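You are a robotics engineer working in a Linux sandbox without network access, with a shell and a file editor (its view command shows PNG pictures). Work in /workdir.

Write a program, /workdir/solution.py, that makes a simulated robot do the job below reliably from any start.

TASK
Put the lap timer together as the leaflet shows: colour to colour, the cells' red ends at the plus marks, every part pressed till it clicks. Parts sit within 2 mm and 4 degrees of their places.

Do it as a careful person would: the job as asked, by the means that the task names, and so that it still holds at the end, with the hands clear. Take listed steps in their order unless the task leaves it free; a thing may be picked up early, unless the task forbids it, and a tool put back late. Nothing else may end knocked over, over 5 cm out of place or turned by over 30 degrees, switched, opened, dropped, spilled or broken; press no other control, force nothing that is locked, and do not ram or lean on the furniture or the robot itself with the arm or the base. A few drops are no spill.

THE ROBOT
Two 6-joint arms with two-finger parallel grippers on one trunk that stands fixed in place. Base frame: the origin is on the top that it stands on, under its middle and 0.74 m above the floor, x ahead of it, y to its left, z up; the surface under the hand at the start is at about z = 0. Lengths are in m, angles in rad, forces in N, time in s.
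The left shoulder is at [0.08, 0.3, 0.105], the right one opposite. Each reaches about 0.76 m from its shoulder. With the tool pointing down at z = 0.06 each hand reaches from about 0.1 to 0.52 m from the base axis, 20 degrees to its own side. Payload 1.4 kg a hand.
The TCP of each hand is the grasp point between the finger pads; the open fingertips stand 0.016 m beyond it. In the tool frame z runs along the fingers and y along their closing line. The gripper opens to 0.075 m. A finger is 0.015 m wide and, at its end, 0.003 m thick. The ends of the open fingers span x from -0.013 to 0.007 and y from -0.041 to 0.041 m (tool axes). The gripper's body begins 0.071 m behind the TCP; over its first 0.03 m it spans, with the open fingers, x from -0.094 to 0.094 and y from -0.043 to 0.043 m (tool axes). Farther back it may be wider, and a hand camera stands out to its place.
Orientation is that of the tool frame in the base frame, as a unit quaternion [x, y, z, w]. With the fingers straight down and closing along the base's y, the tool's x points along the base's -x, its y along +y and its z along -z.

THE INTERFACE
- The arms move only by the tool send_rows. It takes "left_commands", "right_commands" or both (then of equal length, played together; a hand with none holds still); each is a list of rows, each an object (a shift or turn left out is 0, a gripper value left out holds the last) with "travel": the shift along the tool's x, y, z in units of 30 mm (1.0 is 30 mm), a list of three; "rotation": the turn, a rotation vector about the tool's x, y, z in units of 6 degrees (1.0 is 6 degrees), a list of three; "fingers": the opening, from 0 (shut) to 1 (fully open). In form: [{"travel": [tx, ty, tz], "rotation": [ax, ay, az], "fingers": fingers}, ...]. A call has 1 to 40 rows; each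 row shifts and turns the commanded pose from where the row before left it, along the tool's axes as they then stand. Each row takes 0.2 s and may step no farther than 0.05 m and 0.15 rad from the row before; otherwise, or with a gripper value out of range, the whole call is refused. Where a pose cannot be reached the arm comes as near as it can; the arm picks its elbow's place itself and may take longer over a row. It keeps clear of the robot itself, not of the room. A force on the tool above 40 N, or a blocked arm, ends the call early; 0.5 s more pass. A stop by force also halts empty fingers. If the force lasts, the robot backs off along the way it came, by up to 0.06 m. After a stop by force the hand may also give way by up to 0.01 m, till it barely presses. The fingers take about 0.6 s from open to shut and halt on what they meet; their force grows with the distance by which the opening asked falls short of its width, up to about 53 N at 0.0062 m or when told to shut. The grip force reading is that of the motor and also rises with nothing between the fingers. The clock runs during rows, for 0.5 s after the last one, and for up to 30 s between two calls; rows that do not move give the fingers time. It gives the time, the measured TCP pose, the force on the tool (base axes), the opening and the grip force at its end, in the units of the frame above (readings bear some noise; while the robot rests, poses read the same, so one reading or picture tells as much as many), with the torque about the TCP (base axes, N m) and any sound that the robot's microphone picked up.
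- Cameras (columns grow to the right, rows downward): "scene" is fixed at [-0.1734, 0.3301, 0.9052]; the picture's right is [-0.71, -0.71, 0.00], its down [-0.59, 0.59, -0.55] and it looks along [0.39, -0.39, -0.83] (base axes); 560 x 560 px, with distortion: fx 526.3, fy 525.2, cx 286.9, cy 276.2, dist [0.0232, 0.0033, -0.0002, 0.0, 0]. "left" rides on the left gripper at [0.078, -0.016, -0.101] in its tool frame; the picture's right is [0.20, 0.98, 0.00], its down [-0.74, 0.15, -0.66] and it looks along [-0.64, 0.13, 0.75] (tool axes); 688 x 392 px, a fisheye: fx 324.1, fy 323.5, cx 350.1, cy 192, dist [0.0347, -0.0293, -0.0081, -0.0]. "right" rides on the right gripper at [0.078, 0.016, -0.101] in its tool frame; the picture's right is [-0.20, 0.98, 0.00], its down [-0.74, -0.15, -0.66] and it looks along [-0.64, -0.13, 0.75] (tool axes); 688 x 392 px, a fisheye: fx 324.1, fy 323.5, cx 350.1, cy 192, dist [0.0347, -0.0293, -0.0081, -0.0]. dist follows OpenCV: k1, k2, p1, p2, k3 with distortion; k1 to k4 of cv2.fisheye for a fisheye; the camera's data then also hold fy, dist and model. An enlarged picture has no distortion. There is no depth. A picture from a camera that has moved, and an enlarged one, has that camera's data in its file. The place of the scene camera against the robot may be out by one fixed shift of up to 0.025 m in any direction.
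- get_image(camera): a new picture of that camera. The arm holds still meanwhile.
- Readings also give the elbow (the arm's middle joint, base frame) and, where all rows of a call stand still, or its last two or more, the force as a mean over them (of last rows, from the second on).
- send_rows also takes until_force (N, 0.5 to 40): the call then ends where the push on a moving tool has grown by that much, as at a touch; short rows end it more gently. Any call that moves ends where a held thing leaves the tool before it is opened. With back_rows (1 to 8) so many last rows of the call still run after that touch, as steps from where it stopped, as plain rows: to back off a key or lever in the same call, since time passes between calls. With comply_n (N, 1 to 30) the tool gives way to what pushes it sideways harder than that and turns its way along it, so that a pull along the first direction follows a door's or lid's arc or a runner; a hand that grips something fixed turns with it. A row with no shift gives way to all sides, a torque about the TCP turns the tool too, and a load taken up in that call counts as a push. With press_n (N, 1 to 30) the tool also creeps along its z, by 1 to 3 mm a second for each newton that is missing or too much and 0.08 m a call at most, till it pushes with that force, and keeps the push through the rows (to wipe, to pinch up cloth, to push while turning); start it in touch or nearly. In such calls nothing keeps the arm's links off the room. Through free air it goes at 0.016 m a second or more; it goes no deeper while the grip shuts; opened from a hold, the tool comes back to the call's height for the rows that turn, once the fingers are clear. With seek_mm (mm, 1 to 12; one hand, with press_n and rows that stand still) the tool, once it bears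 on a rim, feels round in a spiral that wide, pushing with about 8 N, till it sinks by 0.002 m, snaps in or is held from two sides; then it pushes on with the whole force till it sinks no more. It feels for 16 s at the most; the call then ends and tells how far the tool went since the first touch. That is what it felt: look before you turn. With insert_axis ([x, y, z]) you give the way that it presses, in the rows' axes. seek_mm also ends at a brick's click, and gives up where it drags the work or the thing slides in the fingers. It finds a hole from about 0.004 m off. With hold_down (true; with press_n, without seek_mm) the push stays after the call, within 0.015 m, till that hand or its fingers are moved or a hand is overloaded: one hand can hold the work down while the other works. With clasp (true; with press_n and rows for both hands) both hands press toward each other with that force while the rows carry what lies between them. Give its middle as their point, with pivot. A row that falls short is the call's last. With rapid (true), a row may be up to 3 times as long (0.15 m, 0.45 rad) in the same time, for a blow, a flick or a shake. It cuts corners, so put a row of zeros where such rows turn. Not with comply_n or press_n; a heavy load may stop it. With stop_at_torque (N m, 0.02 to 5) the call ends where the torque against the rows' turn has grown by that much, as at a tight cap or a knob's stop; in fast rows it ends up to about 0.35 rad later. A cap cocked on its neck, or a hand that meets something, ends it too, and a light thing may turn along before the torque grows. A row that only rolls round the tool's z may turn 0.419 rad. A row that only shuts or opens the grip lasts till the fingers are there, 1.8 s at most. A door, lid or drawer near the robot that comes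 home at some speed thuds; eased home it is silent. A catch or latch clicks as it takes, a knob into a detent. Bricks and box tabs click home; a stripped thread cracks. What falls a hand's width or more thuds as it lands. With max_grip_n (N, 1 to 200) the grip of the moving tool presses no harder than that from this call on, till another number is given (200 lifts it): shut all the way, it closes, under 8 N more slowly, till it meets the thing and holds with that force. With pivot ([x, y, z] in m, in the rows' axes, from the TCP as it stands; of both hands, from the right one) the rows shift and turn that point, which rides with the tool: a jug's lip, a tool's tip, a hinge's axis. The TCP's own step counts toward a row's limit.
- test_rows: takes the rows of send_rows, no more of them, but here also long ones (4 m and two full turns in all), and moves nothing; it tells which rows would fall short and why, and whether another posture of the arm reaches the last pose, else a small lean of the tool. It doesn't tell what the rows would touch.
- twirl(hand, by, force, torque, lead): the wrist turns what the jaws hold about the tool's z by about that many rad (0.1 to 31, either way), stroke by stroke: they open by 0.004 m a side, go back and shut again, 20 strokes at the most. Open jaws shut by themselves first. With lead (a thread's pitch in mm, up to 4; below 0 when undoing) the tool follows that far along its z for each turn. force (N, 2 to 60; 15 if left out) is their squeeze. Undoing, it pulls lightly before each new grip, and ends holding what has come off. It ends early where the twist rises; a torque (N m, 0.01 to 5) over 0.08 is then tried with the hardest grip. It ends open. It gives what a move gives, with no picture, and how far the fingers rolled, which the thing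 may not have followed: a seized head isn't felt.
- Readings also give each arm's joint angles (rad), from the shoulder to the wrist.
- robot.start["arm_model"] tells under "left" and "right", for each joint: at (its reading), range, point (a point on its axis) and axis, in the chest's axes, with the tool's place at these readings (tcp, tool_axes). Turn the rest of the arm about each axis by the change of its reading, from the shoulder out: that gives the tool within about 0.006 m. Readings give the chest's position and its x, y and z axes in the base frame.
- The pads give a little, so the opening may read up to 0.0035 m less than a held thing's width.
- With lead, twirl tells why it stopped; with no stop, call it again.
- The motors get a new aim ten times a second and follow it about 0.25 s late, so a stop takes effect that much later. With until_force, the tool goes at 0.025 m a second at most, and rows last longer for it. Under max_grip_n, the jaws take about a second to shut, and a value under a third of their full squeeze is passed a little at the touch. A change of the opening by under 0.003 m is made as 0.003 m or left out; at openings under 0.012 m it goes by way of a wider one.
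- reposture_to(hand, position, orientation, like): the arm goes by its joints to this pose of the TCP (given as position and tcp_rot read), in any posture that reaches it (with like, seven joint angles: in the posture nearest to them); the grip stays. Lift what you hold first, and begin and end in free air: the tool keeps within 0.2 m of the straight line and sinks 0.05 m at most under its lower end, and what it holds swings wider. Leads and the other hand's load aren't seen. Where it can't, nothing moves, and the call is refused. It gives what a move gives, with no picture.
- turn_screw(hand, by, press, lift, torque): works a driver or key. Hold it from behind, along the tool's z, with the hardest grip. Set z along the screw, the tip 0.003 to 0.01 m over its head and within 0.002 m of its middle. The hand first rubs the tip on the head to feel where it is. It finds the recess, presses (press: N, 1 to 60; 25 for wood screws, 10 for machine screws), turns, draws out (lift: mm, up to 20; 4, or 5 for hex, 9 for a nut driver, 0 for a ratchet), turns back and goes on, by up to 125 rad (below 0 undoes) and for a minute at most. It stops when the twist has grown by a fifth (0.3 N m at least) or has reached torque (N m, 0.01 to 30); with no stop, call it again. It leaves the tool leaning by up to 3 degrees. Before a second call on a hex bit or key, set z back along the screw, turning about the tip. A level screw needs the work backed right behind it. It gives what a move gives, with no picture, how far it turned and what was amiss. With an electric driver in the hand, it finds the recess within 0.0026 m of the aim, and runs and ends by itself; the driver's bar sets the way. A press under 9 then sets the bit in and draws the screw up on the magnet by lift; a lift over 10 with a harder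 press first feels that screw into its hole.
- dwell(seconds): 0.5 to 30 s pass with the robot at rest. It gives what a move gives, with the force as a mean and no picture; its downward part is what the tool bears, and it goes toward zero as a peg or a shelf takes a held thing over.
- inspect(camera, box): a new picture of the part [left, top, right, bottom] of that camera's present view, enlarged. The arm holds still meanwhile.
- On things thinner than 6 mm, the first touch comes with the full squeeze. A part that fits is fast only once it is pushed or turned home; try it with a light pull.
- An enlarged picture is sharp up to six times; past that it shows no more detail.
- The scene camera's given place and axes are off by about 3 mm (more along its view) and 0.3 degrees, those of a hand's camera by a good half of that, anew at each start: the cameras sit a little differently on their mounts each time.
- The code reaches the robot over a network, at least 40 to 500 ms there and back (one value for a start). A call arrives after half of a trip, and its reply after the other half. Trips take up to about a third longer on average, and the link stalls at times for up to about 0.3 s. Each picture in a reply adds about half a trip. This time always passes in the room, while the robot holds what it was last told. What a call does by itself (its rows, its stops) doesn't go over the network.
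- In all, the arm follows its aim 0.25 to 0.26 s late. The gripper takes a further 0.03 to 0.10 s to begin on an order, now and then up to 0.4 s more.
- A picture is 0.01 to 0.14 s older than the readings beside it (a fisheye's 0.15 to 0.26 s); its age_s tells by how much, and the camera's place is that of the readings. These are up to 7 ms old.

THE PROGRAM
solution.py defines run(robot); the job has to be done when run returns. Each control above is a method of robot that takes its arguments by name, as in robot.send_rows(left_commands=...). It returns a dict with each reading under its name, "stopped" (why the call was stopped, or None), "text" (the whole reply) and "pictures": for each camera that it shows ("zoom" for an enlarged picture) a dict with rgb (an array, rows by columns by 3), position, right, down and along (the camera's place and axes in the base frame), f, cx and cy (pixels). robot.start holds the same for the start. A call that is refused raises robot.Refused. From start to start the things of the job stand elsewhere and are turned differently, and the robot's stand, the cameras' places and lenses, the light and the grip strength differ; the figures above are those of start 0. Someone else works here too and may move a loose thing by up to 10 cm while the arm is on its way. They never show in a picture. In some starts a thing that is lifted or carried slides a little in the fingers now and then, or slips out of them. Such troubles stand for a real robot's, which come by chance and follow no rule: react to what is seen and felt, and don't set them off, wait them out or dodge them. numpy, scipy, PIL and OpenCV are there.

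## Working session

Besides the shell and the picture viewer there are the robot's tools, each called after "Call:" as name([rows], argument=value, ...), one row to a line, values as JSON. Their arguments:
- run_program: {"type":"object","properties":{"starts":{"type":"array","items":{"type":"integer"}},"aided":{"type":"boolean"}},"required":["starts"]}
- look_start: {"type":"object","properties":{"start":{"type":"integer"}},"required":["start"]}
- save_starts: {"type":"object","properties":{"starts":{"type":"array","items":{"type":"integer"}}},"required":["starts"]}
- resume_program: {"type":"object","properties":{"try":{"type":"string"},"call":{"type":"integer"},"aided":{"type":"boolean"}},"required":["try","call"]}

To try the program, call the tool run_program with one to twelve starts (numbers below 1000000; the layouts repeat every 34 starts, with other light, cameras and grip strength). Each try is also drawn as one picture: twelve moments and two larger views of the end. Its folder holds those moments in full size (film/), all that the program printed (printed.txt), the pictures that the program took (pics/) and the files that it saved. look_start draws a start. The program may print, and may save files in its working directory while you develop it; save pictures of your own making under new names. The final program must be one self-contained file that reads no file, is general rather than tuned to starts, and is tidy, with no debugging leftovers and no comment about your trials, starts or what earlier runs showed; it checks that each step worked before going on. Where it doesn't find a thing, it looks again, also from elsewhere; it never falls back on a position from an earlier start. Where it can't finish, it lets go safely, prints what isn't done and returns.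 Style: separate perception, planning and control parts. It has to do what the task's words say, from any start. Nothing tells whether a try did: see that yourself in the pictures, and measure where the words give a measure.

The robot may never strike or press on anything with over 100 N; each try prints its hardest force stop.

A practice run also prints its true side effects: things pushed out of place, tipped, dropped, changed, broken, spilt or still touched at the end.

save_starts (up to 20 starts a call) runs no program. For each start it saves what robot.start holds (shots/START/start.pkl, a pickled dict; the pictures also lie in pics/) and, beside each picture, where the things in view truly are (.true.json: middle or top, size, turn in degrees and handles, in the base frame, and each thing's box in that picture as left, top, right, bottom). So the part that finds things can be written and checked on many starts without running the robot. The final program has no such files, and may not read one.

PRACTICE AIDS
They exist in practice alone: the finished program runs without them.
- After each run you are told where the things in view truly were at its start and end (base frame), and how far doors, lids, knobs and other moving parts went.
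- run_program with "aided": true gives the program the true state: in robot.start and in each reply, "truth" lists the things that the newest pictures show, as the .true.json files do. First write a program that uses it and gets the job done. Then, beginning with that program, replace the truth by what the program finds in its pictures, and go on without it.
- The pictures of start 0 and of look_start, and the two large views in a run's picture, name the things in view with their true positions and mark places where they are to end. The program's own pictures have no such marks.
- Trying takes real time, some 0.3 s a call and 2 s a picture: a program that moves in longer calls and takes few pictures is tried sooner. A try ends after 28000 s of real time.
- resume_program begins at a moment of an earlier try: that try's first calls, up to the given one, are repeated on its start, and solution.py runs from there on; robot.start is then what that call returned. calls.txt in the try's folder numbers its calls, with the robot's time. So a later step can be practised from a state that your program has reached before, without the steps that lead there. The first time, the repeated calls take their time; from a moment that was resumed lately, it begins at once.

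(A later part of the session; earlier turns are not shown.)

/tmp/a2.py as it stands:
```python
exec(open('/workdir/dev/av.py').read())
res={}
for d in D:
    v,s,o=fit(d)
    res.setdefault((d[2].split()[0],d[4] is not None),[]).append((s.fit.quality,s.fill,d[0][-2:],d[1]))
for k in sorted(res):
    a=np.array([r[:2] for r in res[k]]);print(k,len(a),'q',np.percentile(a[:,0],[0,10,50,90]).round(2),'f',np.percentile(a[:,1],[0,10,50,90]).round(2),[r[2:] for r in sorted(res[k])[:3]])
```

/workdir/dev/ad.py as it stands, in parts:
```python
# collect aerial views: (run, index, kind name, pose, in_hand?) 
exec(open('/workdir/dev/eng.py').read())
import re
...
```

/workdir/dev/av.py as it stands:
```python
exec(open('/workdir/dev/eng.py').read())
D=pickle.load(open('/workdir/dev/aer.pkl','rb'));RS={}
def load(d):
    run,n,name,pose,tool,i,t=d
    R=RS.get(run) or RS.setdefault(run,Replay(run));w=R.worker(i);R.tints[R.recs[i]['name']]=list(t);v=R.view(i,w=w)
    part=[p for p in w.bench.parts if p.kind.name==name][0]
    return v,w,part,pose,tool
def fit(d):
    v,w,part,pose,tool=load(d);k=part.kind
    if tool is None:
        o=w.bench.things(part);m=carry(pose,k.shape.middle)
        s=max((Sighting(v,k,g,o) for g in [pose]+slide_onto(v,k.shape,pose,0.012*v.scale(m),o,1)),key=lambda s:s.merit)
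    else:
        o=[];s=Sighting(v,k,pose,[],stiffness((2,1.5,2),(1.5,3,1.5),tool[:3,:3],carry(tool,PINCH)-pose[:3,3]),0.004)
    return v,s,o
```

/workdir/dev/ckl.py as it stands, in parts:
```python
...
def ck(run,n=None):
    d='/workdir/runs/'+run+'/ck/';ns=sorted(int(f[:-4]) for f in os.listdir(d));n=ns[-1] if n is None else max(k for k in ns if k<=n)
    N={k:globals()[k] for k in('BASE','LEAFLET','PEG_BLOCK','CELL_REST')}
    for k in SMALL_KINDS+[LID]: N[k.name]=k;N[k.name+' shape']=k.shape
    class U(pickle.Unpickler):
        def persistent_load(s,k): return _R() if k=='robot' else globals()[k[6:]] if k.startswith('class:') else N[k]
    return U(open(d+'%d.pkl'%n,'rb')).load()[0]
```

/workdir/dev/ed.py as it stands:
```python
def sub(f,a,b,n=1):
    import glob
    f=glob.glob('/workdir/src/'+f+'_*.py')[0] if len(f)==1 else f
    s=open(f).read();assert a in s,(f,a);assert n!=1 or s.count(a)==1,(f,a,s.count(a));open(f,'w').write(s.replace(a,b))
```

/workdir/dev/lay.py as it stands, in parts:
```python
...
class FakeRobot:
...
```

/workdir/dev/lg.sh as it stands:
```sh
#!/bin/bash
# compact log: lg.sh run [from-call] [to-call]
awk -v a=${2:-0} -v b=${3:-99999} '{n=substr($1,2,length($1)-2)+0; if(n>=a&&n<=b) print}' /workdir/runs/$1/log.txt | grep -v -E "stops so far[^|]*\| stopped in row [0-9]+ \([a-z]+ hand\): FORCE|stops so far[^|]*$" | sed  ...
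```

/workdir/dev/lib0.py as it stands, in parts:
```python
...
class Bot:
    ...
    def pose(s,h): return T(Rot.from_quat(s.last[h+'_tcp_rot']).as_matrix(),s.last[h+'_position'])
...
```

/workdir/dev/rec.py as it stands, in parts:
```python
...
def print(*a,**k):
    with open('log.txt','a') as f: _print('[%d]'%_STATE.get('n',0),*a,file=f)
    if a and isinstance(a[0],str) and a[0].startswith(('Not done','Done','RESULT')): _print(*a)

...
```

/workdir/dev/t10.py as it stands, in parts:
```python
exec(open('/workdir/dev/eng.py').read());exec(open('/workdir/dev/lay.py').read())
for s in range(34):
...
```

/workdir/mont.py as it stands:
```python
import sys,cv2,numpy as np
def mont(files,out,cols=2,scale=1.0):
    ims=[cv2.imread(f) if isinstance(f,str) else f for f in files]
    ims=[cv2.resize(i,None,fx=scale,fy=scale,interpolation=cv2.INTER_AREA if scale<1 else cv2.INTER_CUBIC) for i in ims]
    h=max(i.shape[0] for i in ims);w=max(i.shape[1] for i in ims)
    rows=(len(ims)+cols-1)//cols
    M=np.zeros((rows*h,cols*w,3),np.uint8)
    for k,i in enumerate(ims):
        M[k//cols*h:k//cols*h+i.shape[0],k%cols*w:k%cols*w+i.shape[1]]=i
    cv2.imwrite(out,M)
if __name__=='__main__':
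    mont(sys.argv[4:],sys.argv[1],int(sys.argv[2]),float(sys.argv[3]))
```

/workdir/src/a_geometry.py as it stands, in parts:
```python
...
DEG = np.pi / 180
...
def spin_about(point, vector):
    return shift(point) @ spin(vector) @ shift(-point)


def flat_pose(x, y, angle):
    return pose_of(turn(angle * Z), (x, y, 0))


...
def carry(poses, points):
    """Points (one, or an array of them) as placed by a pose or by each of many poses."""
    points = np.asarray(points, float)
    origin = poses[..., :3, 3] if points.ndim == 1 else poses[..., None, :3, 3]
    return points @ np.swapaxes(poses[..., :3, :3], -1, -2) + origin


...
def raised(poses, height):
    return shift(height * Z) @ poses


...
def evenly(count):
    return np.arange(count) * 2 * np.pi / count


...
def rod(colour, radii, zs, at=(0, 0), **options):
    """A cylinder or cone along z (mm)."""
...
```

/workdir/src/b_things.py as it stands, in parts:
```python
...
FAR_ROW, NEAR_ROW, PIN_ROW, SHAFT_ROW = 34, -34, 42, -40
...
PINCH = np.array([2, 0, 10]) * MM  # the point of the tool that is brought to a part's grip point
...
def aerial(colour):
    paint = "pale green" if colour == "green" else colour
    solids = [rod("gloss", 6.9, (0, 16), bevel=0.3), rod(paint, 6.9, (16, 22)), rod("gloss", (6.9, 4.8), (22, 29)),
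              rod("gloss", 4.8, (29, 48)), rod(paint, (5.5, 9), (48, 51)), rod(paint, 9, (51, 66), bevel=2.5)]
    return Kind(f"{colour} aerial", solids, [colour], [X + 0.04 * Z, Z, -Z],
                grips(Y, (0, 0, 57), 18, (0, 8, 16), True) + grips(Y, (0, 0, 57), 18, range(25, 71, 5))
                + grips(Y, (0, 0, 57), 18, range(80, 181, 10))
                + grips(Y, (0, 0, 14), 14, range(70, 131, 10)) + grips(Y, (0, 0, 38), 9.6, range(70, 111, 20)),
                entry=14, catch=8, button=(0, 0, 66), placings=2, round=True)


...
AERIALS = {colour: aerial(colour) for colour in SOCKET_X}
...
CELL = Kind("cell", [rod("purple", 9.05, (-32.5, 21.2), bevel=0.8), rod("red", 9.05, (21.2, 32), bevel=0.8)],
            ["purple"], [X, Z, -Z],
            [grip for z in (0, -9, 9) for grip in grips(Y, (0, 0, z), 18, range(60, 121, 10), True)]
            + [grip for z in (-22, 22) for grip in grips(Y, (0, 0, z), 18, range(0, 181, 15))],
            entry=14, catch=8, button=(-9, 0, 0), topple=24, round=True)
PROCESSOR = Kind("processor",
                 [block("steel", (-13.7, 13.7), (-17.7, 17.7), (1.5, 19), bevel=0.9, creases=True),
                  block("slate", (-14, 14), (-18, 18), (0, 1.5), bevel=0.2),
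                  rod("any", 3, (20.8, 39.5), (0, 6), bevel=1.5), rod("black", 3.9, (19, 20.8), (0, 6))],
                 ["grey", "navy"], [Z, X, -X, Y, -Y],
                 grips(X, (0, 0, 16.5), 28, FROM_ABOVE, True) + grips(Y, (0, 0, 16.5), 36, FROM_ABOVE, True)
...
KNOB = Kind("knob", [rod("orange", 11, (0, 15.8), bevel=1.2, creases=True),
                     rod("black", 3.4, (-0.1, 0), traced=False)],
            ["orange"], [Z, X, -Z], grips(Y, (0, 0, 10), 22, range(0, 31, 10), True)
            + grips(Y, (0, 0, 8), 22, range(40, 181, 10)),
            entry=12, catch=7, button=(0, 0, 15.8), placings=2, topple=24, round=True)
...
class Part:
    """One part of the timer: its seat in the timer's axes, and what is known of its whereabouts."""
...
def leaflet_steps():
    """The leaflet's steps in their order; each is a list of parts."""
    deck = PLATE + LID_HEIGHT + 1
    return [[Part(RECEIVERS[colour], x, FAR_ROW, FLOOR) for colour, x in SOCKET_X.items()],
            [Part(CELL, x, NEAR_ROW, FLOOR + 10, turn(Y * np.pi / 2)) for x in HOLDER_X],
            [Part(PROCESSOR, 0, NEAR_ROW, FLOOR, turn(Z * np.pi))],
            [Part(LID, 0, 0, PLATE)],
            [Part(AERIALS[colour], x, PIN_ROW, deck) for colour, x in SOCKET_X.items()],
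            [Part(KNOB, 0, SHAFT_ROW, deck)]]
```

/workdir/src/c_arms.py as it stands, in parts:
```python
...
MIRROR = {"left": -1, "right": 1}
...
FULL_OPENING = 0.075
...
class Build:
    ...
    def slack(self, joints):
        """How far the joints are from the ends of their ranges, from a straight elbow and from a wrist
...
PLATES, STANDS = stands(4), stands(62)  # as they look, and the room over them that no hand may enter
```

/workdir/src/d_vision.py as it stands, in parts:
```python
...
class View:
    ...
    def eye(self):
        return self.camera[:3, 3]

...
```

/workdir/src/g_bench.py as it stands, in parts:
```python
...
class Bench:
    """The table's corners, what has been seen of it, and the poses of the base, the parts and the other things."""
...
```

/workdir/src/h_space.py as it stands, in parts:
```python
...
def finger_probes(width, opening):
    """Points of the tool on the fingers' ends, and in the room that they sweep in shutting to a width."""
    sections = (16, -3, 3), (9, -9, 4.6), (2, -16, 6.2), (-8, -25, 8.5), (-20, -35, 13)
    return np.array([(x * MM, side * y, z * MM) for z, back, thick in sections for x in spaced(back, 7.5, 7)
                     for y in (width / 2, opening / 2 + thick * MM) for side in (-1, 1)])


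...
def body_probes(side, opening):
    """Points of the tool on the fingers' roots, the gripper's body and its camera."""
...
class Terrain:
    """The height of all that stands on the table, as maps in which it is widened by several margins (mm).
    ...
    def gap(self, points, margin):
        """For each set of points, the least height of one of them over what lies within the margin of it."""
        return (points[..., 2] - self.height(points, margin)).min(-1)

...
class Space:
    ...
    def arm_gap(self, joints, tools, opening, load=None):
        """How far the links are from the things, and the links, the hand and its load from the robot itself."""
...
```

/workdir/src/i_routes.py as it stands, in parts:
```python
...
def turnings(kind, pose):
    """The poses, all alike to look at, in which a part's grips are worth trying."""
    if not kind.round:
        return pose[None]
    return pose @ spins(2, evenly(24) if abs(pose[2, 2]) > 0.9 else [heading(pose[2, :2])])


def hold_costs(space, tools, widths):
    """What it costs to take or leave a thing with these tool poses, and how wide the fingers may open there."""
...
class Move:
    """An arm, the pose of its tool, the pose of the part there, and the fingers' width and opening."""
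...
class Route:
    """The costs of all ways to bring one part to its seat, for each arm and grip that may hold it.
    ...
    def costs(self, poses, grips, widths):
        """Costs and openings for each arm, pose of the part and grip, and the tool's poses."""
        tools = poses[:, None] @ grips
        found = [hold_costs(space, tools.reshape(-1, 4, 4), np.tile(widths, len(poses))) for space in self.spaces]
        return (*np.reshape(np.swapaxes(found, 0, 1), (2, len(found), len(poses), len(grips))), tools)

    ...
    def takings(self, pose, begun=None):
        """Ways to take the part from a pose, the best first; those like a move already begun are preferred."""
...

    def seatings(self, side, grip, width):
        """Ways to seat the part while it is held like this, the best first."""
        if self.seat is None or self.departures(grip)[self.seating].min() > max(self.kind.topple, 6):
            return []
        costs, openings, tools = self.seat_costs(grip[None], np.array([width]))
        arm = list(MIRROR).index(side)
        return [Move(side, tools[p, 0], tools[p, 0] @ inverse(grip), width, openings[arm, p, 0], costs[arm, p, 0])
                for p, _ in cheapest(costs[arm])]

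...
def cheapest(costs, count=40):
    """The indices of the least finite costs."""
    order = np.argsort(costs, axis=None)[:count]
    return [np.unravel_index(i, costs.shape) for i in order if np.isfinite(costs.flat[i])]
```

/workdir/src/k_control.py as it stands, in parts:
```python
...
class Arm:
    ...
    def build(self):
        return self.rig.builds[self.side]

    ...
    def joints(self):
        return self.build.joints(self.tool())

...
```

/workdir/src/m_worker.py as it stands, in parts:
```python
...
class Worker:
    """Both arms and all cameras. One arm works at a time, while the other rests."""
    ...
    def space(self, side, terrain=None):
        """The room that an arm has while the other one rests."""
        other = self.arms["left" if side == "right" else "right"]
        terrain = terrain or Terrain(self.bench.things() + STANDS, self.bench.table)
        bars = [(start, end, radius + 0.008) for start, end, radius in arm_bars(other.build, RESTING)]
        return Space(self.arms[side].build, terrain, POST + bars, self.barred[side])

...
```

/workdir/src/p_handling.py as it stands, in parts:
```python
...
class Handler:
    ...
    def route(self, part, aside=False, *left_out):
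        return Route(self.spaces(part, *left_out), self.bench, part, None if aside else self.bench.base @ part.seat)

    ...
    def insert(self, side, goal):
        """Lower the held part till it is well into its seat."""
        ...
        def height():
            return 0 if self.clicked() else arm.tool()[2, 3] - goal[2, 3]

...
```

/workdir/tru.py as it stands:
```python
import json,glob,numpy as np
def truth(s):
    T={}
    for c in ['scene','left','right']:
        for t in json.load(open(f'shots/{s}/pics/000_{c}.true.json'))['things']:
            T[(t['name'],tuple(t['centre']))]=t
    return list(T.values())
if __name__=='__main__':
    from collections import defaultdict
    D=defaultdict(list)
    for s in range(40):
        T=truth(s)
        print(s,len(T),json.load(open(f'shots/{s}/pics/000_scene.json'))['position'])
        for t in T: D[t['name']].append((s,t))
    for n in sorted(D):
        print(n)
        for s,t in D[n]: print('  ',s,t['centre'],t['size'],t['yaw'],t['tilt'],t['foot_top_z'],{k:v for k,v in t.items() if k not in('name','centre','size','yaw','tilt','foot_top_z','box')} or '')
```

```bash
cd /workdir; cat > /tmp/e3.py <<'EOF'
exec(open('/workdir/dev/ed.py').read())
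sub('b','''    solids = [rod("gloss", 6.9, (0, 16), bevel=0.3), rod(paint, 6.9, (16, 22)), rod("gloss", (6.9, 4.8), (22, 29)),
              rod("gloss", 4.8, (29, 48)), rod(paint, (5.5, 9), (48, 51)), rod(paint, 9, (51, 66), bevel=2.5)]
''','''    solids = [rod("gloss", 6.9, (0, 15.8), bevel=0.3), rod(paint, 6.9, (15.8, 22)),
              rod("gloss", (6.9, 4.8), (22, 28.3)), rod("gloss", 4.8, (28.3, 48)), rod(paint, (4.8, 9), (48, 51.5)),
              rod(paint, 9, (51.5, 60)), rod(paint, 9, (60, 66), bevel=2.5)]
''')
sub('b',"entry=14, catch=8, button=(0, 0, 66)","entry=11, catch=5, button=(0, 0, 66)")
sub('b',"Part(AERIALS[colour], x, PIN_ROW, deck)","Part(AERIALS[colour], x, PIN_ROW, deck + 3)")
EOF
python /tmp/e3.py; python /tmp/a2.py; W=160 dev/lg.sh 022_start1 440 600 | grep -v "above"
```

```text
('blue', False) 9 q [0.8  0.81 0.83 0.88] f [0.91 0.92 0.93 0.96] [('11', 911), ('20', 811), ('11', 931)]
('blue', True) 12 q [0.5  0.63 0.76 0.82] f [0.79 0.82 0.93 0.95] [('11', 921), ('20', 800), ('11', 985)]
('green', False) 33 q [0.56 0.61 0.76 0.86] f [0.8  0.82 0.96 0.96] [('11', 1228), ('11', 1239), ('11', 1146)]
('green', True) 11 q [0.48 0.52 0.83 0.87] f [0.72 0.77 0.92 0.93] [('20', 709), ('20', 689), ('20', 759)]
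('red', False) 13 q [0.73 0.8  0.83 0.88] f [0.89 0.9  0.97 0.97] [('20', 604), ('11', 819), ('11', 1164)]
('red', True) 15 q [0.3  0.51 0.74 0.82] f [0.69 0.75 0.91 0.95] [('11', 857), ('11', 1174), ('20', 594)]
('yellow', False) 16 q [0.69 0.74 0.86 0.91] f [0.42 0.82 0.94 0.96] [('11', 1024), ('11', 1028), ('32', 761)]
('yellow', True) 23 q [0.42 0.53 0.66 0.84] f [0.73 0.82 0.89 0.95] [('32', 854), ('t8', 628), ('32', 769)]
[444] examine cell [1081, 1072, 1080, 1081, -73, 264, -57] q0.99 f0.95 [-2.8 7.2 0.7 -1.4 0.3 0.]
[444] take cell right cost 1.2 tool [0.251 -0.224 0.021] [-0.306 0. -0.952] w 0.018 0.032
[452] sank False [0.8 0.8 0.7 -0.1 -0.1 0.1] width 0.0168
[454] in hand 447 447 q0.65 f0.77 [0.1 0.4 -0.3 0. -0.5 0.1]
[454] == cell held t 875 cpu 177
[458] seat cell right cost 1.1 tool [0.216 0.132 0.036] [-0.334 -0.002 -0.943] w 0.018 0.032
[459] in hand 452 452 q0.69 f0.74 [0.5 -0. -0. 0. 0.2 0.1]
[460] timer 0.67 671 [-1.1 2. 0.2 0.3 -0.6 0.] [0.06 0.15 0.2 0.16 0.14 0.06]
[460] off by [-0.8 -1.7 3.7 -0.2 -0. 0.1]
[469] send_rows: heard: snap | stopped in row 3 (right hand): FORCE
[469] touch [0.1 -1.5 2.9 -0.1 -0.3 -0.8] True
[471] == cell loose t 896 cpu 179
[475] examine cell [1382, 1381, 1381, 740, 1382, 372, 740] q0.99 f0.98 [-1.1 -4.3 -0.1 -0.8 -0.1 0.1]
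[475] Trouble: nothing round the cell can be moved
[475] == cell loose t 902 cpu 180
[478] examine cell [1364, 1364, 1373, 735, 1372, 664, 735] q0.99 f0.98 [-0.5 0. -0.3 -0.1 -0.1 0.1]
[478] Trouble: nothing round the cell can be moved
[478] == cell loose t 905 cpu 182
[481] examine cell [1361, 1361, 1370, 732, 1371, 532, 732] q0.99 f0.98 [1. 0.2 -0.4 -0.1 0.1 -0.2]
[481] Trouble: nothing round the cell can be moved
[481] == cell loose t 909 cpu 183
[484] examine cell [1373, 1373, 1372, 732, 1373, 831, 732] q0.99 f0.98 [-0.2 -0.1 -0.4 -0.3 -0.1 -0.]
[491] examine cell [1247, 1247, 1248, 507, 1249, 101, 507] q1.00 f0.94 [-0.8 1.8 2. 2.3 0.4 0.2]
[491] Trouble: nothing round the cell can be moved
[491] == cell loose t 925 cpu 186
[494] examine cell [1366, 1365, 1370, 716, 1360, 148, 717] q0.99 f0.98 [1.2 1.2 -0. -1.9 -0.5 0.]
[494] Trouble: nothing round the cell can be moved
[494] == cell loose t 930 cpu 188
[494] Trouble: the cell has been taken up again and again
[494] == cell loose t 930 cpu 188
[497] examine cell [1338, 1338, 1347, 1347, 711, 701, 710] q0.98 f0.97 [0.3 0.3 0.3 0. 0.1 0.]
[497] Trouble: nothing round the cell can be moved
[497] == cell loose t 934 cpu 189
[500] examine cell [1354, 1354, 1374, 728, 1373, 361, 728] q0.99 f0.98 [0.5 -0.3 0.2 -0.1 -0.1 0.]
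[503] examine cell [1252, 1252, 1253, 515, 1257, 514, -44] q1.00 f0.94 [-3.1 0.2 1.9 2.1 0.5 -0.2]
[503] take cell left cost 3.5 tool [0.026 -0.158 0.019] [-0.242 -0. -0.97] w 0.018 0.032
[511] sank False [-0.8 0.5 1.4 -0.1 -0. -0.2] width 0.0168
[513] in hand 771 681 q0.74 f0.86 [0.2 0.7 -1.7 0.1 -1.5 0.3]
[513] == cell held t 956 cpu 193
[516] set down left cost 2.7 tool [0.102 -0.111 0.018] [-0.237 -0.003 -0.971] up [1. 0. 0.]
[519] == cell loose t 969 cpu 195
[523] examine cell [1093, 1093, 1093, 1090, 560, 56, 1093] q0.86 f0.91 [-2.2 4.6 1.6 -0. 0.4 -0.]
[523] take cell left cost 0.3 tool [0.09 -0.105 0.019] [0.006 -0. -1.] w 0.018 0.032
[531] sank False [-1.3 -0.6 0.8 0.1 0.1 0.2] width 0.0168
[533] in hand 690 690 q0.70 f0.81 [1.1 -0. -1. -0. 0.8 0.1]
[533] == cell held t 986 cpu 197
[536] seat cell left cost 0.0 tool [0.216 0.007 0.036] [-0.012 0.002 -1.] w 0.018 0.032
[537] in hand 927 927 q0.77 f0.95 [0.1 0.4 -0. -0. 0.4 -0.3]
[538] timer 0.69 594 [-0.2 0.1 0.1 -0.1 -0.2 0.] [0.07 0.11 0.28 0.24 0.27 0.07]
[538] off by [0.7 -0.1 1. 0.5 0. 0.2]
[547] touch [-0.8 -0.7 3.7 0.5 -0.2 0.1] False
[548] send_rows: heard: snap | stopped in row 4 (left hand): FORCE
[548] press 10 [0.2 -0.4 0.3 0. -0.2 0.2] True
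[550] == processor loose t 1008 cpu 198
[555] examine processor [-853, -853] q0.06 f0.00 None
[556] found [('processor', [165.0, -337.0, 14.0])] lost []
[556] Trouble: the processor is not where it was seen
[556] == processor loose t 1019 cpu 205
[560] examine processor [849, 849, 850, 655, 380, 368, 590, 862, 387, 361, 599, 599, 363, 385, 866] q0.80 f0.97 [1.3 0.5 1.4 -1.1 -0.1 0.2]
[560] take processor right cost 8.5 tool [0.155 -0.349 0.025] [-0.023 -0.014 -1.] w 0.019 0.033
[562] test_rows: right hand would fall short: row 3.. (row 3: the arm would meet the robot's body; short by 0.004 m and 0.0 rad; no clear posture reaches the la
[562] Trouble: the hand can't go down to the processor
[562] == processor loose t 1037 cpu 211
[566] examine processor [724, 724, 631, 505, 186, 211, 357, 723, 240, 250, 629, 576, 191, 177, 722] q0.68 f0.96 [-0.8 2. 0.4 1.3 0.8 -0.3]
[566] Trouble: nothing round the processor can be moved
[566] == processor loose t 1042 cpu 214
[569] examine processor [788, 788, 772, 668, 236, 219, 500, 816, 237, 218, 676, 701, 226, 262, 846] q0.75 f0.99 [0.1 -0.7 -4.2 -0.9 -0.4 0.2]
[569] Trouble: nothing round the processor can be moved
[569] == processor loose t 1046 cpu 216
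[573] examine processor [871, 871, 869, 680, 355, 346, 611, 880, 365, 364, 679, 682, 367, 365, 878] q0.82 f0.97 [1.1 -1.4 1.2 -0.5 -0.5 0.2]
[573] take processor right cost 8.7 tool [0.155 -0.349 0.025] [-0.023 -0.012 -1.] w 0.019 0.033
[575] test_rows: right hand would fall short: row 2.. (row 2: the arm would meet the robot's body; short by 0.005 m and 0.0 rad; no clear posture reaches the la
[575] Trouble: the hand can't go down to the processor
[575] == processor loose t 1061 cpu 223
[575] Trouble: the processor has been taken up again and again
[575] == processor loose t 1061 cpu 224
[579] examine processor [717, 717, 673, 635, 212, 265, 302, 717, 164, 215, 578, 700, 213, 239, 814] q0.73 f0.99 [-0.5 0.8 -4.4 0.7 0.7 -0.5]
[579] Trouble: nothing round the processor can be moved
[579] == processor loose t 1067 cpu 227
[582] examine processor [798, 798, 787, 659, 206, 194, 416, 805, 243, 215, 673, 691, 225, 258, 822] q0.74 f0.99 [0.7 -0.9 -4.2 -0.2 -0.6 0.3]
[582] Trouble: nothing round the processor can be moved
[582] == processor loose t 1072 cpu 230
[586] examine processor [833, 833, 855, 642, 351, 331, 397, 864, 367, 357, 669, 663, 347, 357, 855] q0.82 f0.97 [1.2 -1.8 1.5 -0.5 -0.1 0.]
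[586] take processor right cost 10.5 tool [0.156 -0.349 0.025] [-0.023 -0.013 -1.] w 0.019 0.033
[588] test_rows: right hand would fall short: row 2.. (row 2: the arm would meet the robot's body; short by 0.004 m and 0.0 rad; no clear posture reaches the la
[588] Trouble: the hand can't go down to the processor
[588] == processor loose t 1089 cpu 239
[592] examine processor [732, 732, 685, 691, 127, 153, 382, 712, 231, 244, 850, 719, 194, 227, 629] q0.76 f0.99 [-1.2 0.8 -4.5 0.4 0.9 -0.4]
[592] Trouble: nothing round the processor can be moved
[592] == processor loose t 1095 cpu 242
[595] examine processor [769, 769, 761, 613, 172, 182, 610, 811, 230, 202, 669, 665, 212, 233, 813] q0.74 f0.98 [0.6 -0.5 -2.8 0.9 -0.9 -0.]
[595] Trouble: nothing round the processor can be moved
[595] == processor loose t 1100 cpu 245
[595] Trouble: the processor has been taken up again and again
[595] RESULT gave up the processor has been taken up again and again
[597] RESULT ['processor', 'lid', 'red aerial', 'yellow aerial', 'green aerial', 'blue aerial', 'knob'] troubles 22 cpu 245
```

```bash
cd /workdir; grep -h "would fall short\|out of reach" runs/022*/log.txt | cut -c1-260 | head -20; W=160 dev/lg.sh 022_start11 440 500 | grep -v "above\|=="; cat dev/s5.py | head -40; ls dev
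```

```text
[562]    test_rows: right hand would fall short: row 3.. (row 3: the arm would meet the robot's body; short by 0.004 m and 0.0 rad; no clear posture reaches the last pose from here; it does with the tool turned by [0.017
[575]    test_rows: right hand would fall short: row 2.. (row 2: the arm would meet the robot's body; short by 0.005 m and 0.0 rad; no clear posture reaches the last pose from here; it does with the tool turned by [0.0, 
[588]    test_rows: right hand would fall short: row 2.. (row 2: the arm would meet the robot's body; short by 0.004 m and 0.0 rad; no clear posture reaches the last pose from here; it does with the tool turned by [0.0, 
[461]    send_rows: right hand out of reach, approached as far as the arm can: row 1 (row 1: joint 6 at its end (1 is at the shoulder); short by 0.003 m and 0.0 rad)
[461] Trouble: the right arm was stopped: a pose was out of reach
[474]    send_rows: right hand out of reach, approached as far as the arm can: row 2 (row 2: joint 6 at its end (1 is at the shoulder); short by 0.004 m and 0.0 rad)
[474] Trouble: the right arm was stopped: a pose was out of reach
[488]    send_rows: right hand out of reach, approached as far as the arm can: row 2 (row 2: joint 6 at its end (1 is at the shoulder); short by 0.004 m and 0.017 rad)
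[488] Trouble: the right arm was stopped: a pose was out of reach
[45]    test_rows: right hand would fall short: row 29, 30 (row 29: the arm would meet the robot's body; short by 0.007 m and 0.035 rad; another posture of the arm reaches the last pose)
[46]    test_rows: right hand would fall short: row 29, 30 (row 29: the arm would meet the robot's body; short by 0.007 m and 0.035 rad; another posture of the arm reaches the last pose)
[47]    test_rows: right hand would fall short: row 29, 30 (row 29: the arm would meet the robot's body; short by 0.007 m and 0.035 rad; another posture of the arm reaches the last pose)
[48]    test_rows: right hand would fall short: row 29, 30 (row 29: the arm would meet the robot's body; short by 0.007 m and 0.035 rad; another posture of the arm reaches the last pose)
[49]    test_rows: right hand would fall short: row 29, 30 (row 29: the arm would meet the robot's body; short by 0.007 m and 0.035 rad; another posture of the arm reaches the last pose)
[445] sank False [0.4 1.1 -0.1 -0.1 -0.1 0.3] width 0.0168
[447] in hand 753 753 q0.64 f0.93 [-0.2 -0.4 -1. -0. 0.6 0.]
[451] seat cell right cost 0.2 tool [0.214 -0.186 0.034] [0.159 0.006 -0.987] w 0.018 0.032
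[452] in hand 955 955 q0.85 f0.97 [0.8 -0.8 -0.7 -0. 0.6 0.2]
[453] timer 0.62 533 [1.2 -0.6 -0.1 0.2 0.2 -0.1] [0.08 0.14 0.38 0.38 0.31 0.09]
[453] off by [-3.2 0.3 2.9 -0.1 -0. 0.4]
[455] timer 0.61 539 [1.9 -0.5 0.2 0.2 0.1 -0.1] [0.08 0.14 0.36 0.36 0.31 0.09]
[455] off by [0.4 0.3 2.7 0.4 -0. -0.2]
[461] send_rows: right hand out of reach, approached as far as the arm can: row 1 (row 1: joint 6 at its end (1 is at the shoulder); short by 0.003 m and 0.0 ra
[461] Trouble: the right arm was stopped: a pose was out of reach
[466] seat cell right cost 0.2 tool [0.215 -0.186 0.034] [0.148 0.006 -0.989] w 0.018 0.032
[467] in hand 968 968 q0.88 f0.97 [0.5 0.3 0.2 -0. 0.4 0.2]
[468] timer 0.63 511 [1.3 -0.3 -0.2 0.3 0.1 -0.1] [0.08 0.13 0.37 0.34 0.32 0.09]
[468] off by [-2.4 0.5 0.8 -0.3 0. -0.]
[474] send_rows: right hand out of reach, approached as far as the arm can: row 2 (row 2: joint 6 at its end (1 is at the shoulder); short by 0.004 m and 0.0 ra
[474] Trouble: the right arm was stopped: a pose was out of reach
[479] seat cell right cost 0.2 tool [0.215 -0.187 0.034] [0.141 0.006 -0.99] w 0.018 0.032
[480] in hand 958 958 q0.87 f0.97 [-0.6 0. -0.5 -0. 0.1 0.1]
[481] timer 0.63 515 [0.9 -0.2 0.1 0.2 0.2 -0.] [0.08 0.13 0.37 0.36 0.31 0.09]
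[481] off by [-0.8 -0.1 0. -0. -0. 0.2]
[488] send_rows: right hand out of reach, approached as far as the arm can: row 2 (row 2: joint 6 at its end (1 is at the shoulder); short by 0.004 m and 0.017 
[488] Trouble: the right arm was stopped: a pose was out of reach
[493] set down right cost 3.5 tool [0.034 -0.117 0.016] [0.139 0.006 -0.99] up [1. 0. 0.]
[500] examine cell [-428, 1120, 1112, 1112, 590, 44, 1115] q0.86 f0.94 [-4.8 8.9 1. -0.2 0.4 -0.1]
[500] take cell right cost 0.6 tool [0.029 -0.109 0.019] [0.181 0. -0.983] w 0.018 0.032
__name__='x';exec(open('/workdir/dev/s2.py').read())
op=.075
FEET=[(Shape([rod("any",54,(0,46),traced=False),rod("any",38,(46,82),traced=False)]),np.eye(4))]+[(Shape([block("any",(-37,37),(-103,103),(0,62),traced=False)]),shift(foot_of(s))) for s in MIRROR]
T=Terrain(FEET,np.array([[-.3,-.9],[.9,.9]]))
def data(L):
    out=[]
    for side in MIRROR:
        J=np.array([j for s,j in L if s==side]);b=B[side];out.append((side,b.tool(J),b.knuckles(J),np.array([i for i,(s,j) in enumerate(L) if s==side])))
    return out,len(L)
def hb(side,p):
    half=37.5
    pairs=(0,half-5,5,10+p[0]),(-15,half-2,-25,29+p[1]),(-78,half+2,-72,26+p[2]),(-5,half+2,-72,25+p[3])
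    return MM*np.array([(x,k*y,z,r) for x,y,z,r in pairs for k in(-1,1)]+[(89,16*MIRROR[side],-112,20+p[4]),(45,0,-112,20+p[5]),(-44,0,-110,42+p[6])])
names='tip root back front cam mount motor col upper fore post px tx elbow mid fend other ma mb mr'.split()
def motor(side,K,p):
    e=unit(K[:,3]-K[:,2]);n=unit(np.cross(Z,(K[:,0]-foot_of(side))*[1,1,0]));out=np.cross(e,n)
    return K[:,3]+(.05+p[17]*MM)*out+p[18]*MM*e
def gaps(p,d):
    G=np.zeros((d[1],7));I=np.zeros((d[1],7),int)
    for side,tools,K,idx in d[0]:
        balls=hb(side,p);H=carry(tools,balls[:,:3]);r=balls[:,3];sh,el,fe,wr=[K[:,i:i+1] for i in range(4)]
        mo=motor(side,K,p)[:,None];links=np.concatenate([mo,el,(2*el+fe)/3,(el+2*fe)/3,fe,wr],1);lr=np.array([.035+p[19]*MM-.04-p[14]*MM+.04+p[14]*MM,.045+p[13]*MM,.04+p[14]*MM,.04+p[14]*MM,.045+p[15]*MM,.045+p[15]*MM])
        a,b=np.array([p[11]*MM,0,.06]),np.array([-.13+p[12]*MM,0,.47]);o=B['left' if side=='right' else 'right']
        st,en,th=[np.array(c) for c in zip(*arm_bars(o,RESTING),(o.knuckles(RESTING)[3],motor(o.side,o.knuckles(RESTING)[None],p)[0],.035+p[19]*MM))]
        F=[gaps_to_segment(H,foot_of(side),sh)-.046-p[7]*MM-r,gaps_to_segment(H,sh,el)-.034-p[8]*MM-r,gaps_to_segment(H,el,fe)-.035-p[9]*MM-r,gaps_to_segment(H,a,b)-.025-p[10]*MM-r,gaps_to_segment(links,a,b)-.025-p[10]*MM-lr,
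           (gaps_to_segment(np.hstack([links,H])[:,:,None],st,en)-th-p[16]*MM).min(2)-np.r_[lr,r]]
        for k,f in enumerate(F): G[idx,k]=f.min(1)*1e3;I[idx,k]=f.argmin(1)
        G[idx,6]=np.where(np.minimum(T.gap(carry(tools,body_probes(side,op)),8)-.004,T.gap(carry(tools,finger_probes(op,op)),4))<0,-1,99)
    return G,I
gn='col upper fore post Lpost other terrain'.split()
hit=data([(s,J[k]) for s,_,J,k,_,_ in S if k and k>20]);free=data([(s,J[k-3]) for s,_,J,k,_,_ in S if k and k>22]+[(s,J[i]) for s,_,J,k,_,_ in S if not k for i in(25,32,39)])
pl=[(s,J[k-1]+(J[k]-J[k-1])*t) for s,_,J,k,_,_ in S if k and k<=20 for t in(.25,.5,.75,1)];path=data(pl)
def report(p):
    G,I=gaps(p,hit);g=G.min(1);gp=gaps(p,path)[0].reshape(-1,4,7).min(1);gf=gaps(p,free)[0][:,:6].min(1)
    print('missed',(g>0).sum(),(g>4).sum(),'of',len(g),'path',(gp.min(1)>0).sum(),(gp.min(1)>4).sum(),'free blocked',np.percentile(gf,[1,10,25,50]).round())
    for k,n in enumerate(gn[:6]):
        sel=(G.argmin(1)==k)&(G[:,6]>0)
        if sel.any(): print(' ',n,sel.sum(),np.percentile(g[sel],[0,10,50,90,100]).round(),{int(i):(int((sel&(I[:,k]==i)).sum()),int(np.median(g[sel&(I[:,k]==i)])),int(g[sel&(I[:,k]==i)].max())) for i in set(I[sel,k])})
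p0=np.zeros(len(names));report(p0)
def res(p):
__pycache__
ad.py
aer.pkl
av.py
bshapes.py
c1.py
cal.pkl
ckl.py
ed.py
eng.py
f1.py
f2.py
f3.py
f4.py
f5.py
f6.py
f7.py
f8.py
g1.py
geo.py
l1.py
l2.py
l3.py
lay.py
lg.sh
lib0.py
opts.py
p1.py
p2.py
parts.pkl
pc.py
pd.py
pshapes.py
pv.py
r1.py
rec.py
s1.py
s2.py
s3.py
s4.py
s5.py
sh.py
t1.py
t10.py
t2.py
t3.py
t4.py
t5.py
t6.py
t7.py
t8.py
t9.py
t_self.py
t_self2.py
util.py
v8.py
w1.py
w2.py
x12.py
x13.py
x_common.py
xj.py
xs.py
```

```bash
cd /workdir; cat > dev/rm.py <<'EOF'
exec(open('/workdir/dev/eng.py').read());exec(open('/workdir/dev/lay.py').read())
b=Bench();b.table=np.array([[-.12,-.75],[.72,.45]]);w=Worker(FakeRobot(0),b)
ter=Terrain(STANDS,b.table);sp=[w.space(k,ter) for k in MIRROR]
kind={'p':PROCESSOR,'c':CELL,'a':AERIALS['red'],'k':KNOB}[sys.argv[1]];rest=kind.rests[1 if kind is PROCESSOR else 0]
part=Part(kind,0,0,0);part.pose=np.eye(4);r=Route(sp,b,part,None)
ys=np.arange(0.02,-.66,-.03)
print('     ',' '.join('%3d'%(y*100) for y in ys))
for x in np.arange(.27,-.1,-.03):
    row=[]
    for y in ys:
        if ter.height(np.array([x,y,0]),20)>0: row.append('  #');continue
        poses=np.array([flat_pose(x,y,a)@rest for a in evenly(12)+.1])
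        if len(sys.argv)>2: row.append('%3d'%sum(len(r.rough_takings(p))>0 for p in poses[::2]));continue
        P=poses if not kind.round else np.array([turnings(kind,p)[0] for p in poses])
        c=r.costs(P,r.poses,r.widths)[0];row.append('%3d'%np.isfinite(c).any((0,2)).sum())
    print('%5.2f'%x,' '.join(row).replace(' 12','  .'),flush=True)
EOF
(python dev/rm.py c > /tmp/rc.txt &); python dev/rm.py p; cat /tmp/rc.txt; python - <<'EOF'
import sys;sys.path.insert(0,'/workdir')
from tru import truth
import numpy as np
P=[]
for s in range(34):
    for t in truth(s):
        if any(k in t['name'] for k in('receiver','purple','processor','aerial','knob')):
            c=np.array(t['centre'][:2]);d=np.hypot(c[0]-.06,abs(c[1])-.3)
            if d<.15 or c[0]<.07: P.append((s,t['name'][:9],c.round(2).tolist()))
print(len(P),P)
EOF
```

```text
        2   0  -3  -6 -10 -13 -16 -19 -22 -25 -27 -30 -34 -37 -40 -42 -46 -49 -52 -54 -57 -61 -63
 0.27   .   .   .   .   .   .   .   .   .   .   .   .   .   .   .   .   .   .   .   .   .   .   .
 0.24   .   .   .   .   .   .   .   .   .   .   .   .   .   .   .   .   .   .   .   .   .   .   .
 0.21   .   .   .   .   .   .   .   .   .   .   .   .   .   .   .   .   .   .   .   .   .   .   .
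 0.18   .   .   .   .   .   .   .   .   .   .   .   .   .   .   .   .   .   .   .   .   .   .   .
 0.15   .   .   .   .   .   .   .   .   .   9   6   6   8  11   .   .   .   .   .   .   .   .   .
 0.12   .   .   .   .   .   .   .  11   8   3   1   0   0   2   8   .   .   .   .   .   .   .   .
 0.09   .   .   .   .   .   .  11   #   #   #   #   #   #   #   #  11   .   .   .   .   .   .   .
 0.06   #   #   #   .   .   .   9   #   #   #   #   #   #   #   #   9   .   .   .   .   .   .   .
 0.03   #   #   #   8   .   .  11   #   #   #   #   #   #   #   #  11   .   .   .   .   .   .   .
 0.00   #   #   #   #   .   .   .  11   4   0   0   0   0   2   9   .   .   .   .   .   .   .   .
-0.03   #   #   #   8   .   .   .   .  11   7   8   5   3   8   .   .   .   .   .   .   .   .   .
-0.06   #   #   #   .   .   .   .   .   .   .   .   .   .   .   .   .   .   .   .   .   .   .   .
-0.09   4   2  11   .   .   .   .   .   .   .   .   .   .   .   .   .   .   .   .   .   .   .   .
        2   0  -3  -6 -10 -13 -16 -19 -22 -25 -27 -30 -34 -37 -40 -42 -46 -49 -52 -54 -57 -61 -63
 0.27   .   .   .   .   .   .   .   .   .   .   .   .   .   .   .   .   .   .   .   .   .   .   .
 0.24   .   .   .   .   .   .   .   .   .   .   .   .   .   .   .   .   .   .   .   .   .   .   .
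 0.21   .   .   .   .   .   .   .   .   .   .   .   .   .   .   .   .   .   .   .   .   .   .   .
 0.18   .   .   .   .   .   .   .   .   .   .   .   .   .   .   .   .   .   .   .   .   .   .   .
38 [(0, 'purple ce', [0.09, -0.43]), (0, 'yellow st', [0.14, 0.25]), (1, 'purple ce', [0.02, -0.14]), (1, 'processor', [0.16, -0.24]), (4, 'processor', [0.08, -0.16]), (5, 'yellow re', [0.18, 0.23]), (6, 'purple ce', [0.09, -0.16]), (6, 'blue stub', [0.18, 0.35]), (8, 'purple ce', [0.16, -0.33]), (9, 'purple ce', [0.17, -0.22]), (11, 'purple ce', [-0.04, -0.29]), (11, 'processor', [0.12, -0.17]), (14, 'yellow re', [0.17, -0.24]), (14, 'purple ce', [0.16, -0.34]), (15, 'red recei', [0.16, 0.23]), (17, 'blue rece', [0.13, 0.18]), (17, 'processor', [0.14, -0.19]), (19, 'green rec', [0.18, 0.23]), (19, 'purple ce', [0.2, -0.26]), (20, 'orange me', [0.08, -0.16]), (21, 'purple ce', [0.15, -0.25]), (22, 'purple ce', [0.15, -0.25]), (23, 'purple ce', [0.19, -0.33]), (24, 'blue rece', [0.19, 0.25]), (24, 'processor', [0.19, -0.25]), (26, 'green rec', [0.13, 0.23]), (26, 'purple ce', [0.13, -0.17]), (27, 'yellow re', [0.17, 0.33]), (27, 'red stub ', [0.16, 0.22]), (28, 'purple ce', [0.17, -0.35]), (29, 'red recei', [0.06, 0.1]), (29, 'purple ce', [0.2, -0.35]), (30, 'orange me', [0.06, -0.11]), (31, 'purple ce', [0.07, -0.14]), (32, 'green rec', [0.12, 0.43]), (32, 'red stub ', [0.18, 0.3]), (33, 'purple ce', [0.11, -0.19]), (33, 'purple ce', [0.14, -0.36])]
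```

```bash
cd /workdir; sleep 100; cat /tmp/rc.txt; cat dev/ckl.py; ls runs/022_start1/ck | sort -n | tail -12 | tr '\n' ' '; grep "^\[562\].*test_rows" runs/022_start1/log.txt
```

```text
        2   0  -3  -6 -10 -13 -16 -19 -22 -25 -27 -30 -34 -37 -40 -42 -46 -49 -52 -54 -57 -61 -63
 0.27   .   .   .   .   .   .   .   .   .   .   .   .   .   .   .   .   .   .   .   .   .   .   .
 0.24   .   .   .   .   .   .   .   .   .   .   .   .   .   .   .   .   .   .   .   .   .   .   .
 0.21   .   .   .   .   .   .   .   .   .   .   .   .   .   .   .   .   .   .   .   .   .   .   .
 0.18   .   .   .   .   .   .   .   .   .   .   .   .   .   .   .   .   .   .   .   .   .   .   .
 0.15   .   .   .   .   .   .   .   .   .   .  10  10   .   .   .   .   .   .   .   .   .   .   .
 0.12   .   .   .   .   .   .   .   .  10   8   1   0   0   6   .   .   .   .   .   .   .   .   .
 0.09   .   .   .   .   .   .   .   #   #   #   #   #   #   #   #   .   .   .   .   .   .   .   .
 0.06   #   #   #   .   .   .  11   #   #   #   #   #   #   #   #  10   .   .   .   .   .   .   .
 0.03   #   #   #   8  10  10  10   #   #   #   #   #   #   #   #   .   .   .   .   .   .   .   .
 0.00   #   #   #   #   .   .   .   .   8   2   0   2   0   4  11   .   .   .   .   .   .   .   .
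-0.03   #   #   #   .   .   .   .   .   .   8   8   6   6  10   .   .   .   .   .   .   .   .   .
-0.06   #   #   #   .   .   .   .   .   .   .  10   8   6   8   .   .   .   .   .   .   .   .   .
-0.09   .  10   .   .   .   .   .   .   .   .  10   8   6   8   .   .   .   .   .   .   .   .   .
# load a checkpoint offline: job=ck(run,n)
exec(open('/workdir/dev/eng.py').read())
exec(open('/workdir/src/z_job.py').read())
class _R: pass
def ck(run,n=None):
    d='/workdir/runs/'+run+'/ck/';ns=sorted(int(f[:-4]) for f in os.listdir(d));n=ns[-1] if n is None else max(k for k in ns if k<=n)
    N={k:globals()[k] for k in('BASE','LEAFLET','PEG_BLOCK','CELL_REST')}
    for k in SMALL_KINDS+[LID]: N[k.name]=k;N[k.name+' shape']=k.shape
    class U(pickle.Unpickler):
        def persistent_load(s,k): return _R() if k=='robot' else globals()[k[6:]] if k.startswith('class:') else N[k]
    return U(open(d+'%d.pkl'%n,'rb')).load()[0]
533.pkl 550.pkl 556.pkl 562.pkl 566.pkl 569.pkl 575.pkl 579.pkl 582.pkl 588.pkl 592.pkl 595.pkl [562]    test_rows: right hand would fall short: row 3.. (row 3: the arm would meet the robot's body; short by 0.004 m and 0.0 rad; no clear posture reaches the last pose from here; it does with the tool turned by [0.017
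```

```bash
cd /workdir; cat > /tmp/b1.py <<'EOF'
exec(open('/workdir/dev/ckl.py').read())
job=ck('022_start1',562);b=job.bench;w=job.worker;p=[p for p in b.parts if p.kind is PROCESSOR][0]
w.barred={s:[] for s in MIRROR}
print(p.pose.round(3),b.table)
for q in b.parts:
    if q.state=='loose' and q.pose is not None: print(q.kind.name,q.pose[:3,3])
r=job.handler.route(p);c,o,t=r.costs(p.pose[None],r.poses,r.widths)
m=r.takings(p.pose)
for a,_,g in np.argwhere(np.isfinite(c)): print(a,g,c[a,0,g].round(1),r.widths[g],t[0,g][:3,2],t[0,g][:3,0],'togo',r.to_go[a,g].round(1))
for a,sp in enumerate(r.spaces):
  for g in range(len(r.poses)):
    T=t[0,g]
    if T[2,2]<-.3 and abs(T[2,1])<.35:
        J=sp.build.joints(T[None]);sl=sp.build.slack(J)[0];wd=r.widths[g]+.01
        if sl>0: print(a,g,r.widths[g],'z',T[:3,2].round(2),'x',T[:3,0].round(2),'slack %.2f'%sl,'body %.0f'%(1e3*sp.terrain.gap(carry(T,body_probes(sp.side,wd)),8)),'arm %.0f %.0f'%(1e3*sp.arm_gap(J,T[None],wd)[0],1e3*sp.arm_gap(sp.build.joints(raised(T,.05)[None]),raised(T,.05)[None],wd)[0]),'fing %.0f'%(1e3*sp.terrain.gap(carry(T,finger_probes(r.widths[g],r.widths[g]+.005)),0)))
EOF
python /tmp/b1.py; grep "^\[562\].*test_rows" -A0 runs/022_start1/printed.txt | head -3
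```

```text
[[-0.015  0.04   0.999  0.146]
 [-0.022  0.999 -0.041 -0.336]
 [-1.    -0.023 -0.014  0.014]
 [ 0.     0.     0.     1.   ]] [[-0.11 -0.52]
 [ 0.68  0.67]]
processor [ 0.146 -0.336  0.014]
lid [ 0.423 -0.242  0.001]
red aerial [0.305 0.419 0.007]
yellow aerial [0.259 0.243 0.007]
green aerial [0.295 0.269 0.014]
blue aerial [0.457 0.237 0.007]
knob [ 0.258 -0.356  0.   ]
1 172 0.5 0.019 [-0.015 -0.022 -1.   ] [ 0.04   0.999 -0.023] togo 7.8
1 32 0.036000000000000004 z [ 0.33 -0.03 -0.94] x [-0.94  0.03 -0.33] slack 0.01 body 18 arm -37 -44 fing 6
1 34 0.036000000000000004 z [ 0.16 -0.03 -0.99] x [-0.99  0.04 -0.16] slack 0.09 body 40 arm -45 -39 fing 7
1 36 0.036000000000000004 z [-0.01 -0.02 -1.  ] x [-1.    0.04  0.01] slack 0.17 body 58 arm -52 -29 fing 8
1 38 0.036000000000000004 z [-0.19 -0.01 -0.98] x [-0.98  0.04  0.19] slack 0.27 body 44 arm -36 -20 fing 7
1 40 0.036000000000000004 z [-0.36 -0.01 -0.93] x [-0.93  0.05  0.35] slack 0.36 body 24 arm -20 -11 fing 6
1 42 0.036000000000000004 z [-0.51  0.   -0.86] x [-0.86  0.05  0.51] slack 0.35 body 4 arm -7 -4 fing 6
1 44 0.036000000000000004 z [-0.65  0.01 -0.76] x [-0.76  0.05  0.65] slack 0.27 body -16 arm 4 2 fing 6
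1 46 0.036000000000000004 z [-0.77  0.02 -0.63] x [-0.63  0.04  0.77] slack 0.18 body -36 arm -31 5 fing 4
1 48 0.036000000000000004 z [-0.87  0.02 -0.49] x [-0.49  0.04  0.87] slack 0.09 body -55 arm -69 -19 fing -4
1 50 0.036000000000000004 z [-0.94  0.03 -0.33] x [-0.33  0.03  0.94] slack 0.01 body -73 arm -106 -56 fing -12
1 170 0.019 z [-0.03 -0.36 -0.93] x [ 0.03  0.93 -0.36] slack 0.07 body 55 arm -7 -0 fing 7
1 171 0.019 z [-0.03 -0.36 -0.93] x [-0.03 -0.93  0.36] slack 0.05 body 39 arm -4 -2 fing 7
1 172 0.019 z [-0.01 -0.02 -1.  ] x [ 0.04  1.   -0.02] slack 0.13 body 61 arm 2 7 fing 8
1 173 0.019 z [-0.01 -0.02 -1.  ] x [-0.04 -1.    0.02] slack 0.06 body 60 arm -6 -5 fing 8
1 174 0.019 z [-0.    0.32 -0.95] x [0.04 0.95 0.32] slack 0.23 body 42 arm -1885 -1835 fing 7
```

```bash
cd /workdir; cat > /tmp/e4.py <<'EOF'
exec(open('/workdir/dev/ed.py').read())
sub('i','''    def seatings(self, side, grip, width):''','''    def askew_takings(self, pose):
        """Ways to take the part with the hand turned off a proper grip, so that the fingers turn it as they shut."""
        poses = turnings(self.kind, pose)
        proper = (poses[:, None] @ self.poses).reshape(-1, 4, 4)
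        chosen = np.flatnonzero((proper[:, 2, 2] < -0.6) & (np.abs(proper[:, 2, 1]) < 0.2))
        moves = []
        for angle in np.array([-48, -32, -16, 16, 32, 48]) * DEG:
            turns = np.reshape([spin_about(carry(proper[i], PINCH), angle * Z) for i in chosen], (-1, 4, 4))
            widths = self.widths[chosen % len(self.poses)]
            spans = (widths / np.cos(angle) + 0.02 * abs(np.tan(angle))).round(3)
            for space in self.spaces:
                costs, openings = hold_costs(space, turns @ proper[chosen], spans)
                costs = np.where(openings <= FULL_OPENING, costs + 2 * abs(angle), np.inf)
                costs += self.whim * self.random.random(len(costs))
                moves += [Move(space.side, turns[i] @ proper[chosen[i]], turns[i] @ poses[chosen[i] // len(self.poses)],
                               widths[i], openings[i], costs[i]) for i, in cheapest(costs)]
        return sorted(moves, key=lambda move: move.cost)

    def seatings(self, side, grip, width):''')
sub('/workdir/dev/rm.py',"""row.append('%3d'%sum(len(r.rough_takings(p))>0 for p in poses[::2]));continue""","""
            P=poses if not kind.round else np.array([turnings(kind,p)[0] for p in poses]);ok=np.isfinite(r.costs(P,r.poses,r.widths)[0]).any((0,2))
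            row.append('%3d'%sum(k or len(r.askew_takings(p))>0 for k,p in zip(ok,poses)));continue""")
sub('/workdir/dev/rm.py',"np.arange(.27,-.1,-.03)","np.arange(.18,-.07,-.03)")
sub('/workdir/dev/rm.py',"ys=np.arange(0.02,-.66,-.03)","ys=np.arange(0.02,-.48,-.03)")
EOF
python /tmp/e4.py; (python dev/rm.py c x > /tmp/rc.txt &); time python dev/rm.py p x; sleep 15; cat /tmp/rc.txt
```

```text
        2   0  -3  -6 -10 -13 -16 -19 -22 -25 -27 -30 -34 -37 -40 -42 -46
 0.18   .   .   .   .   .   .   .   .   .   .   .   .   .   .   .   .   .
 0.15   .   .   .   .   .   .   .   .   .   .   9   9   .   .   .   .   .
 0.12   .   .   .   .   .   .   .   .  11   6   1   0   0   4   .   .   .
 0.09   .   .   .   .   .   .   .   #   #   #   #   #   #   #   #   .   .
 0.06   #   #   #   .   .   .   .   #   #   #   #   #   #   #   #  11   .
 0.03   #   #   #   9   .   .   .   #   #   #   #   #   #   #   #   .   .
 0.00   #   #   #   #   .   .   .   .  10   0   0   0   0   5  11   .   .
-0.03   #   #   #   .   .   .   .   .   .  11  11  10   8   .   .   .   .
-0.06   #   #   #   .   .   .   .   .   .   .   .   .   .   .   .   .   .
        2   0  -3  -6 -10 -13 -16 -19 -22 -25 -27 -30 -34 -37 -40 -42 -46
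 0.18   .   .   .   .   .   .   .   .   .   .   .   .   .   .   .   .   .
 0.15   .   .   .   .   .   .   .   .   .   .   .   .   .   .   .   .   .
 0.12   .   .   .   .   .   .   .   .   .  10   6   6   4  10   .   .   .
 0.09   .   .   .   .   .   .   .   #   #   #   #   #   #   #   #   .   .
 0.06   #   #   #   .   .   .   .   #   #   #   #   #   #   #   #   .   .
 0.03   #   #   #   .   .   .   .   #   #   #   #   #   #   #   #   .   .
 0.00   #   #   #   #   .   .   .   .   .   4   6   6   2   8   .   .   .
-0.03   #   #   #   .   .   .   .   .   .   .   .   .   .   .   .   .   .
-0.06   #   #   #   .   .   .   .   .   .   .   .   .   .   .   .   .   .
real	0m22.660s
user	0m22.283s
sys	0m0.159s
```

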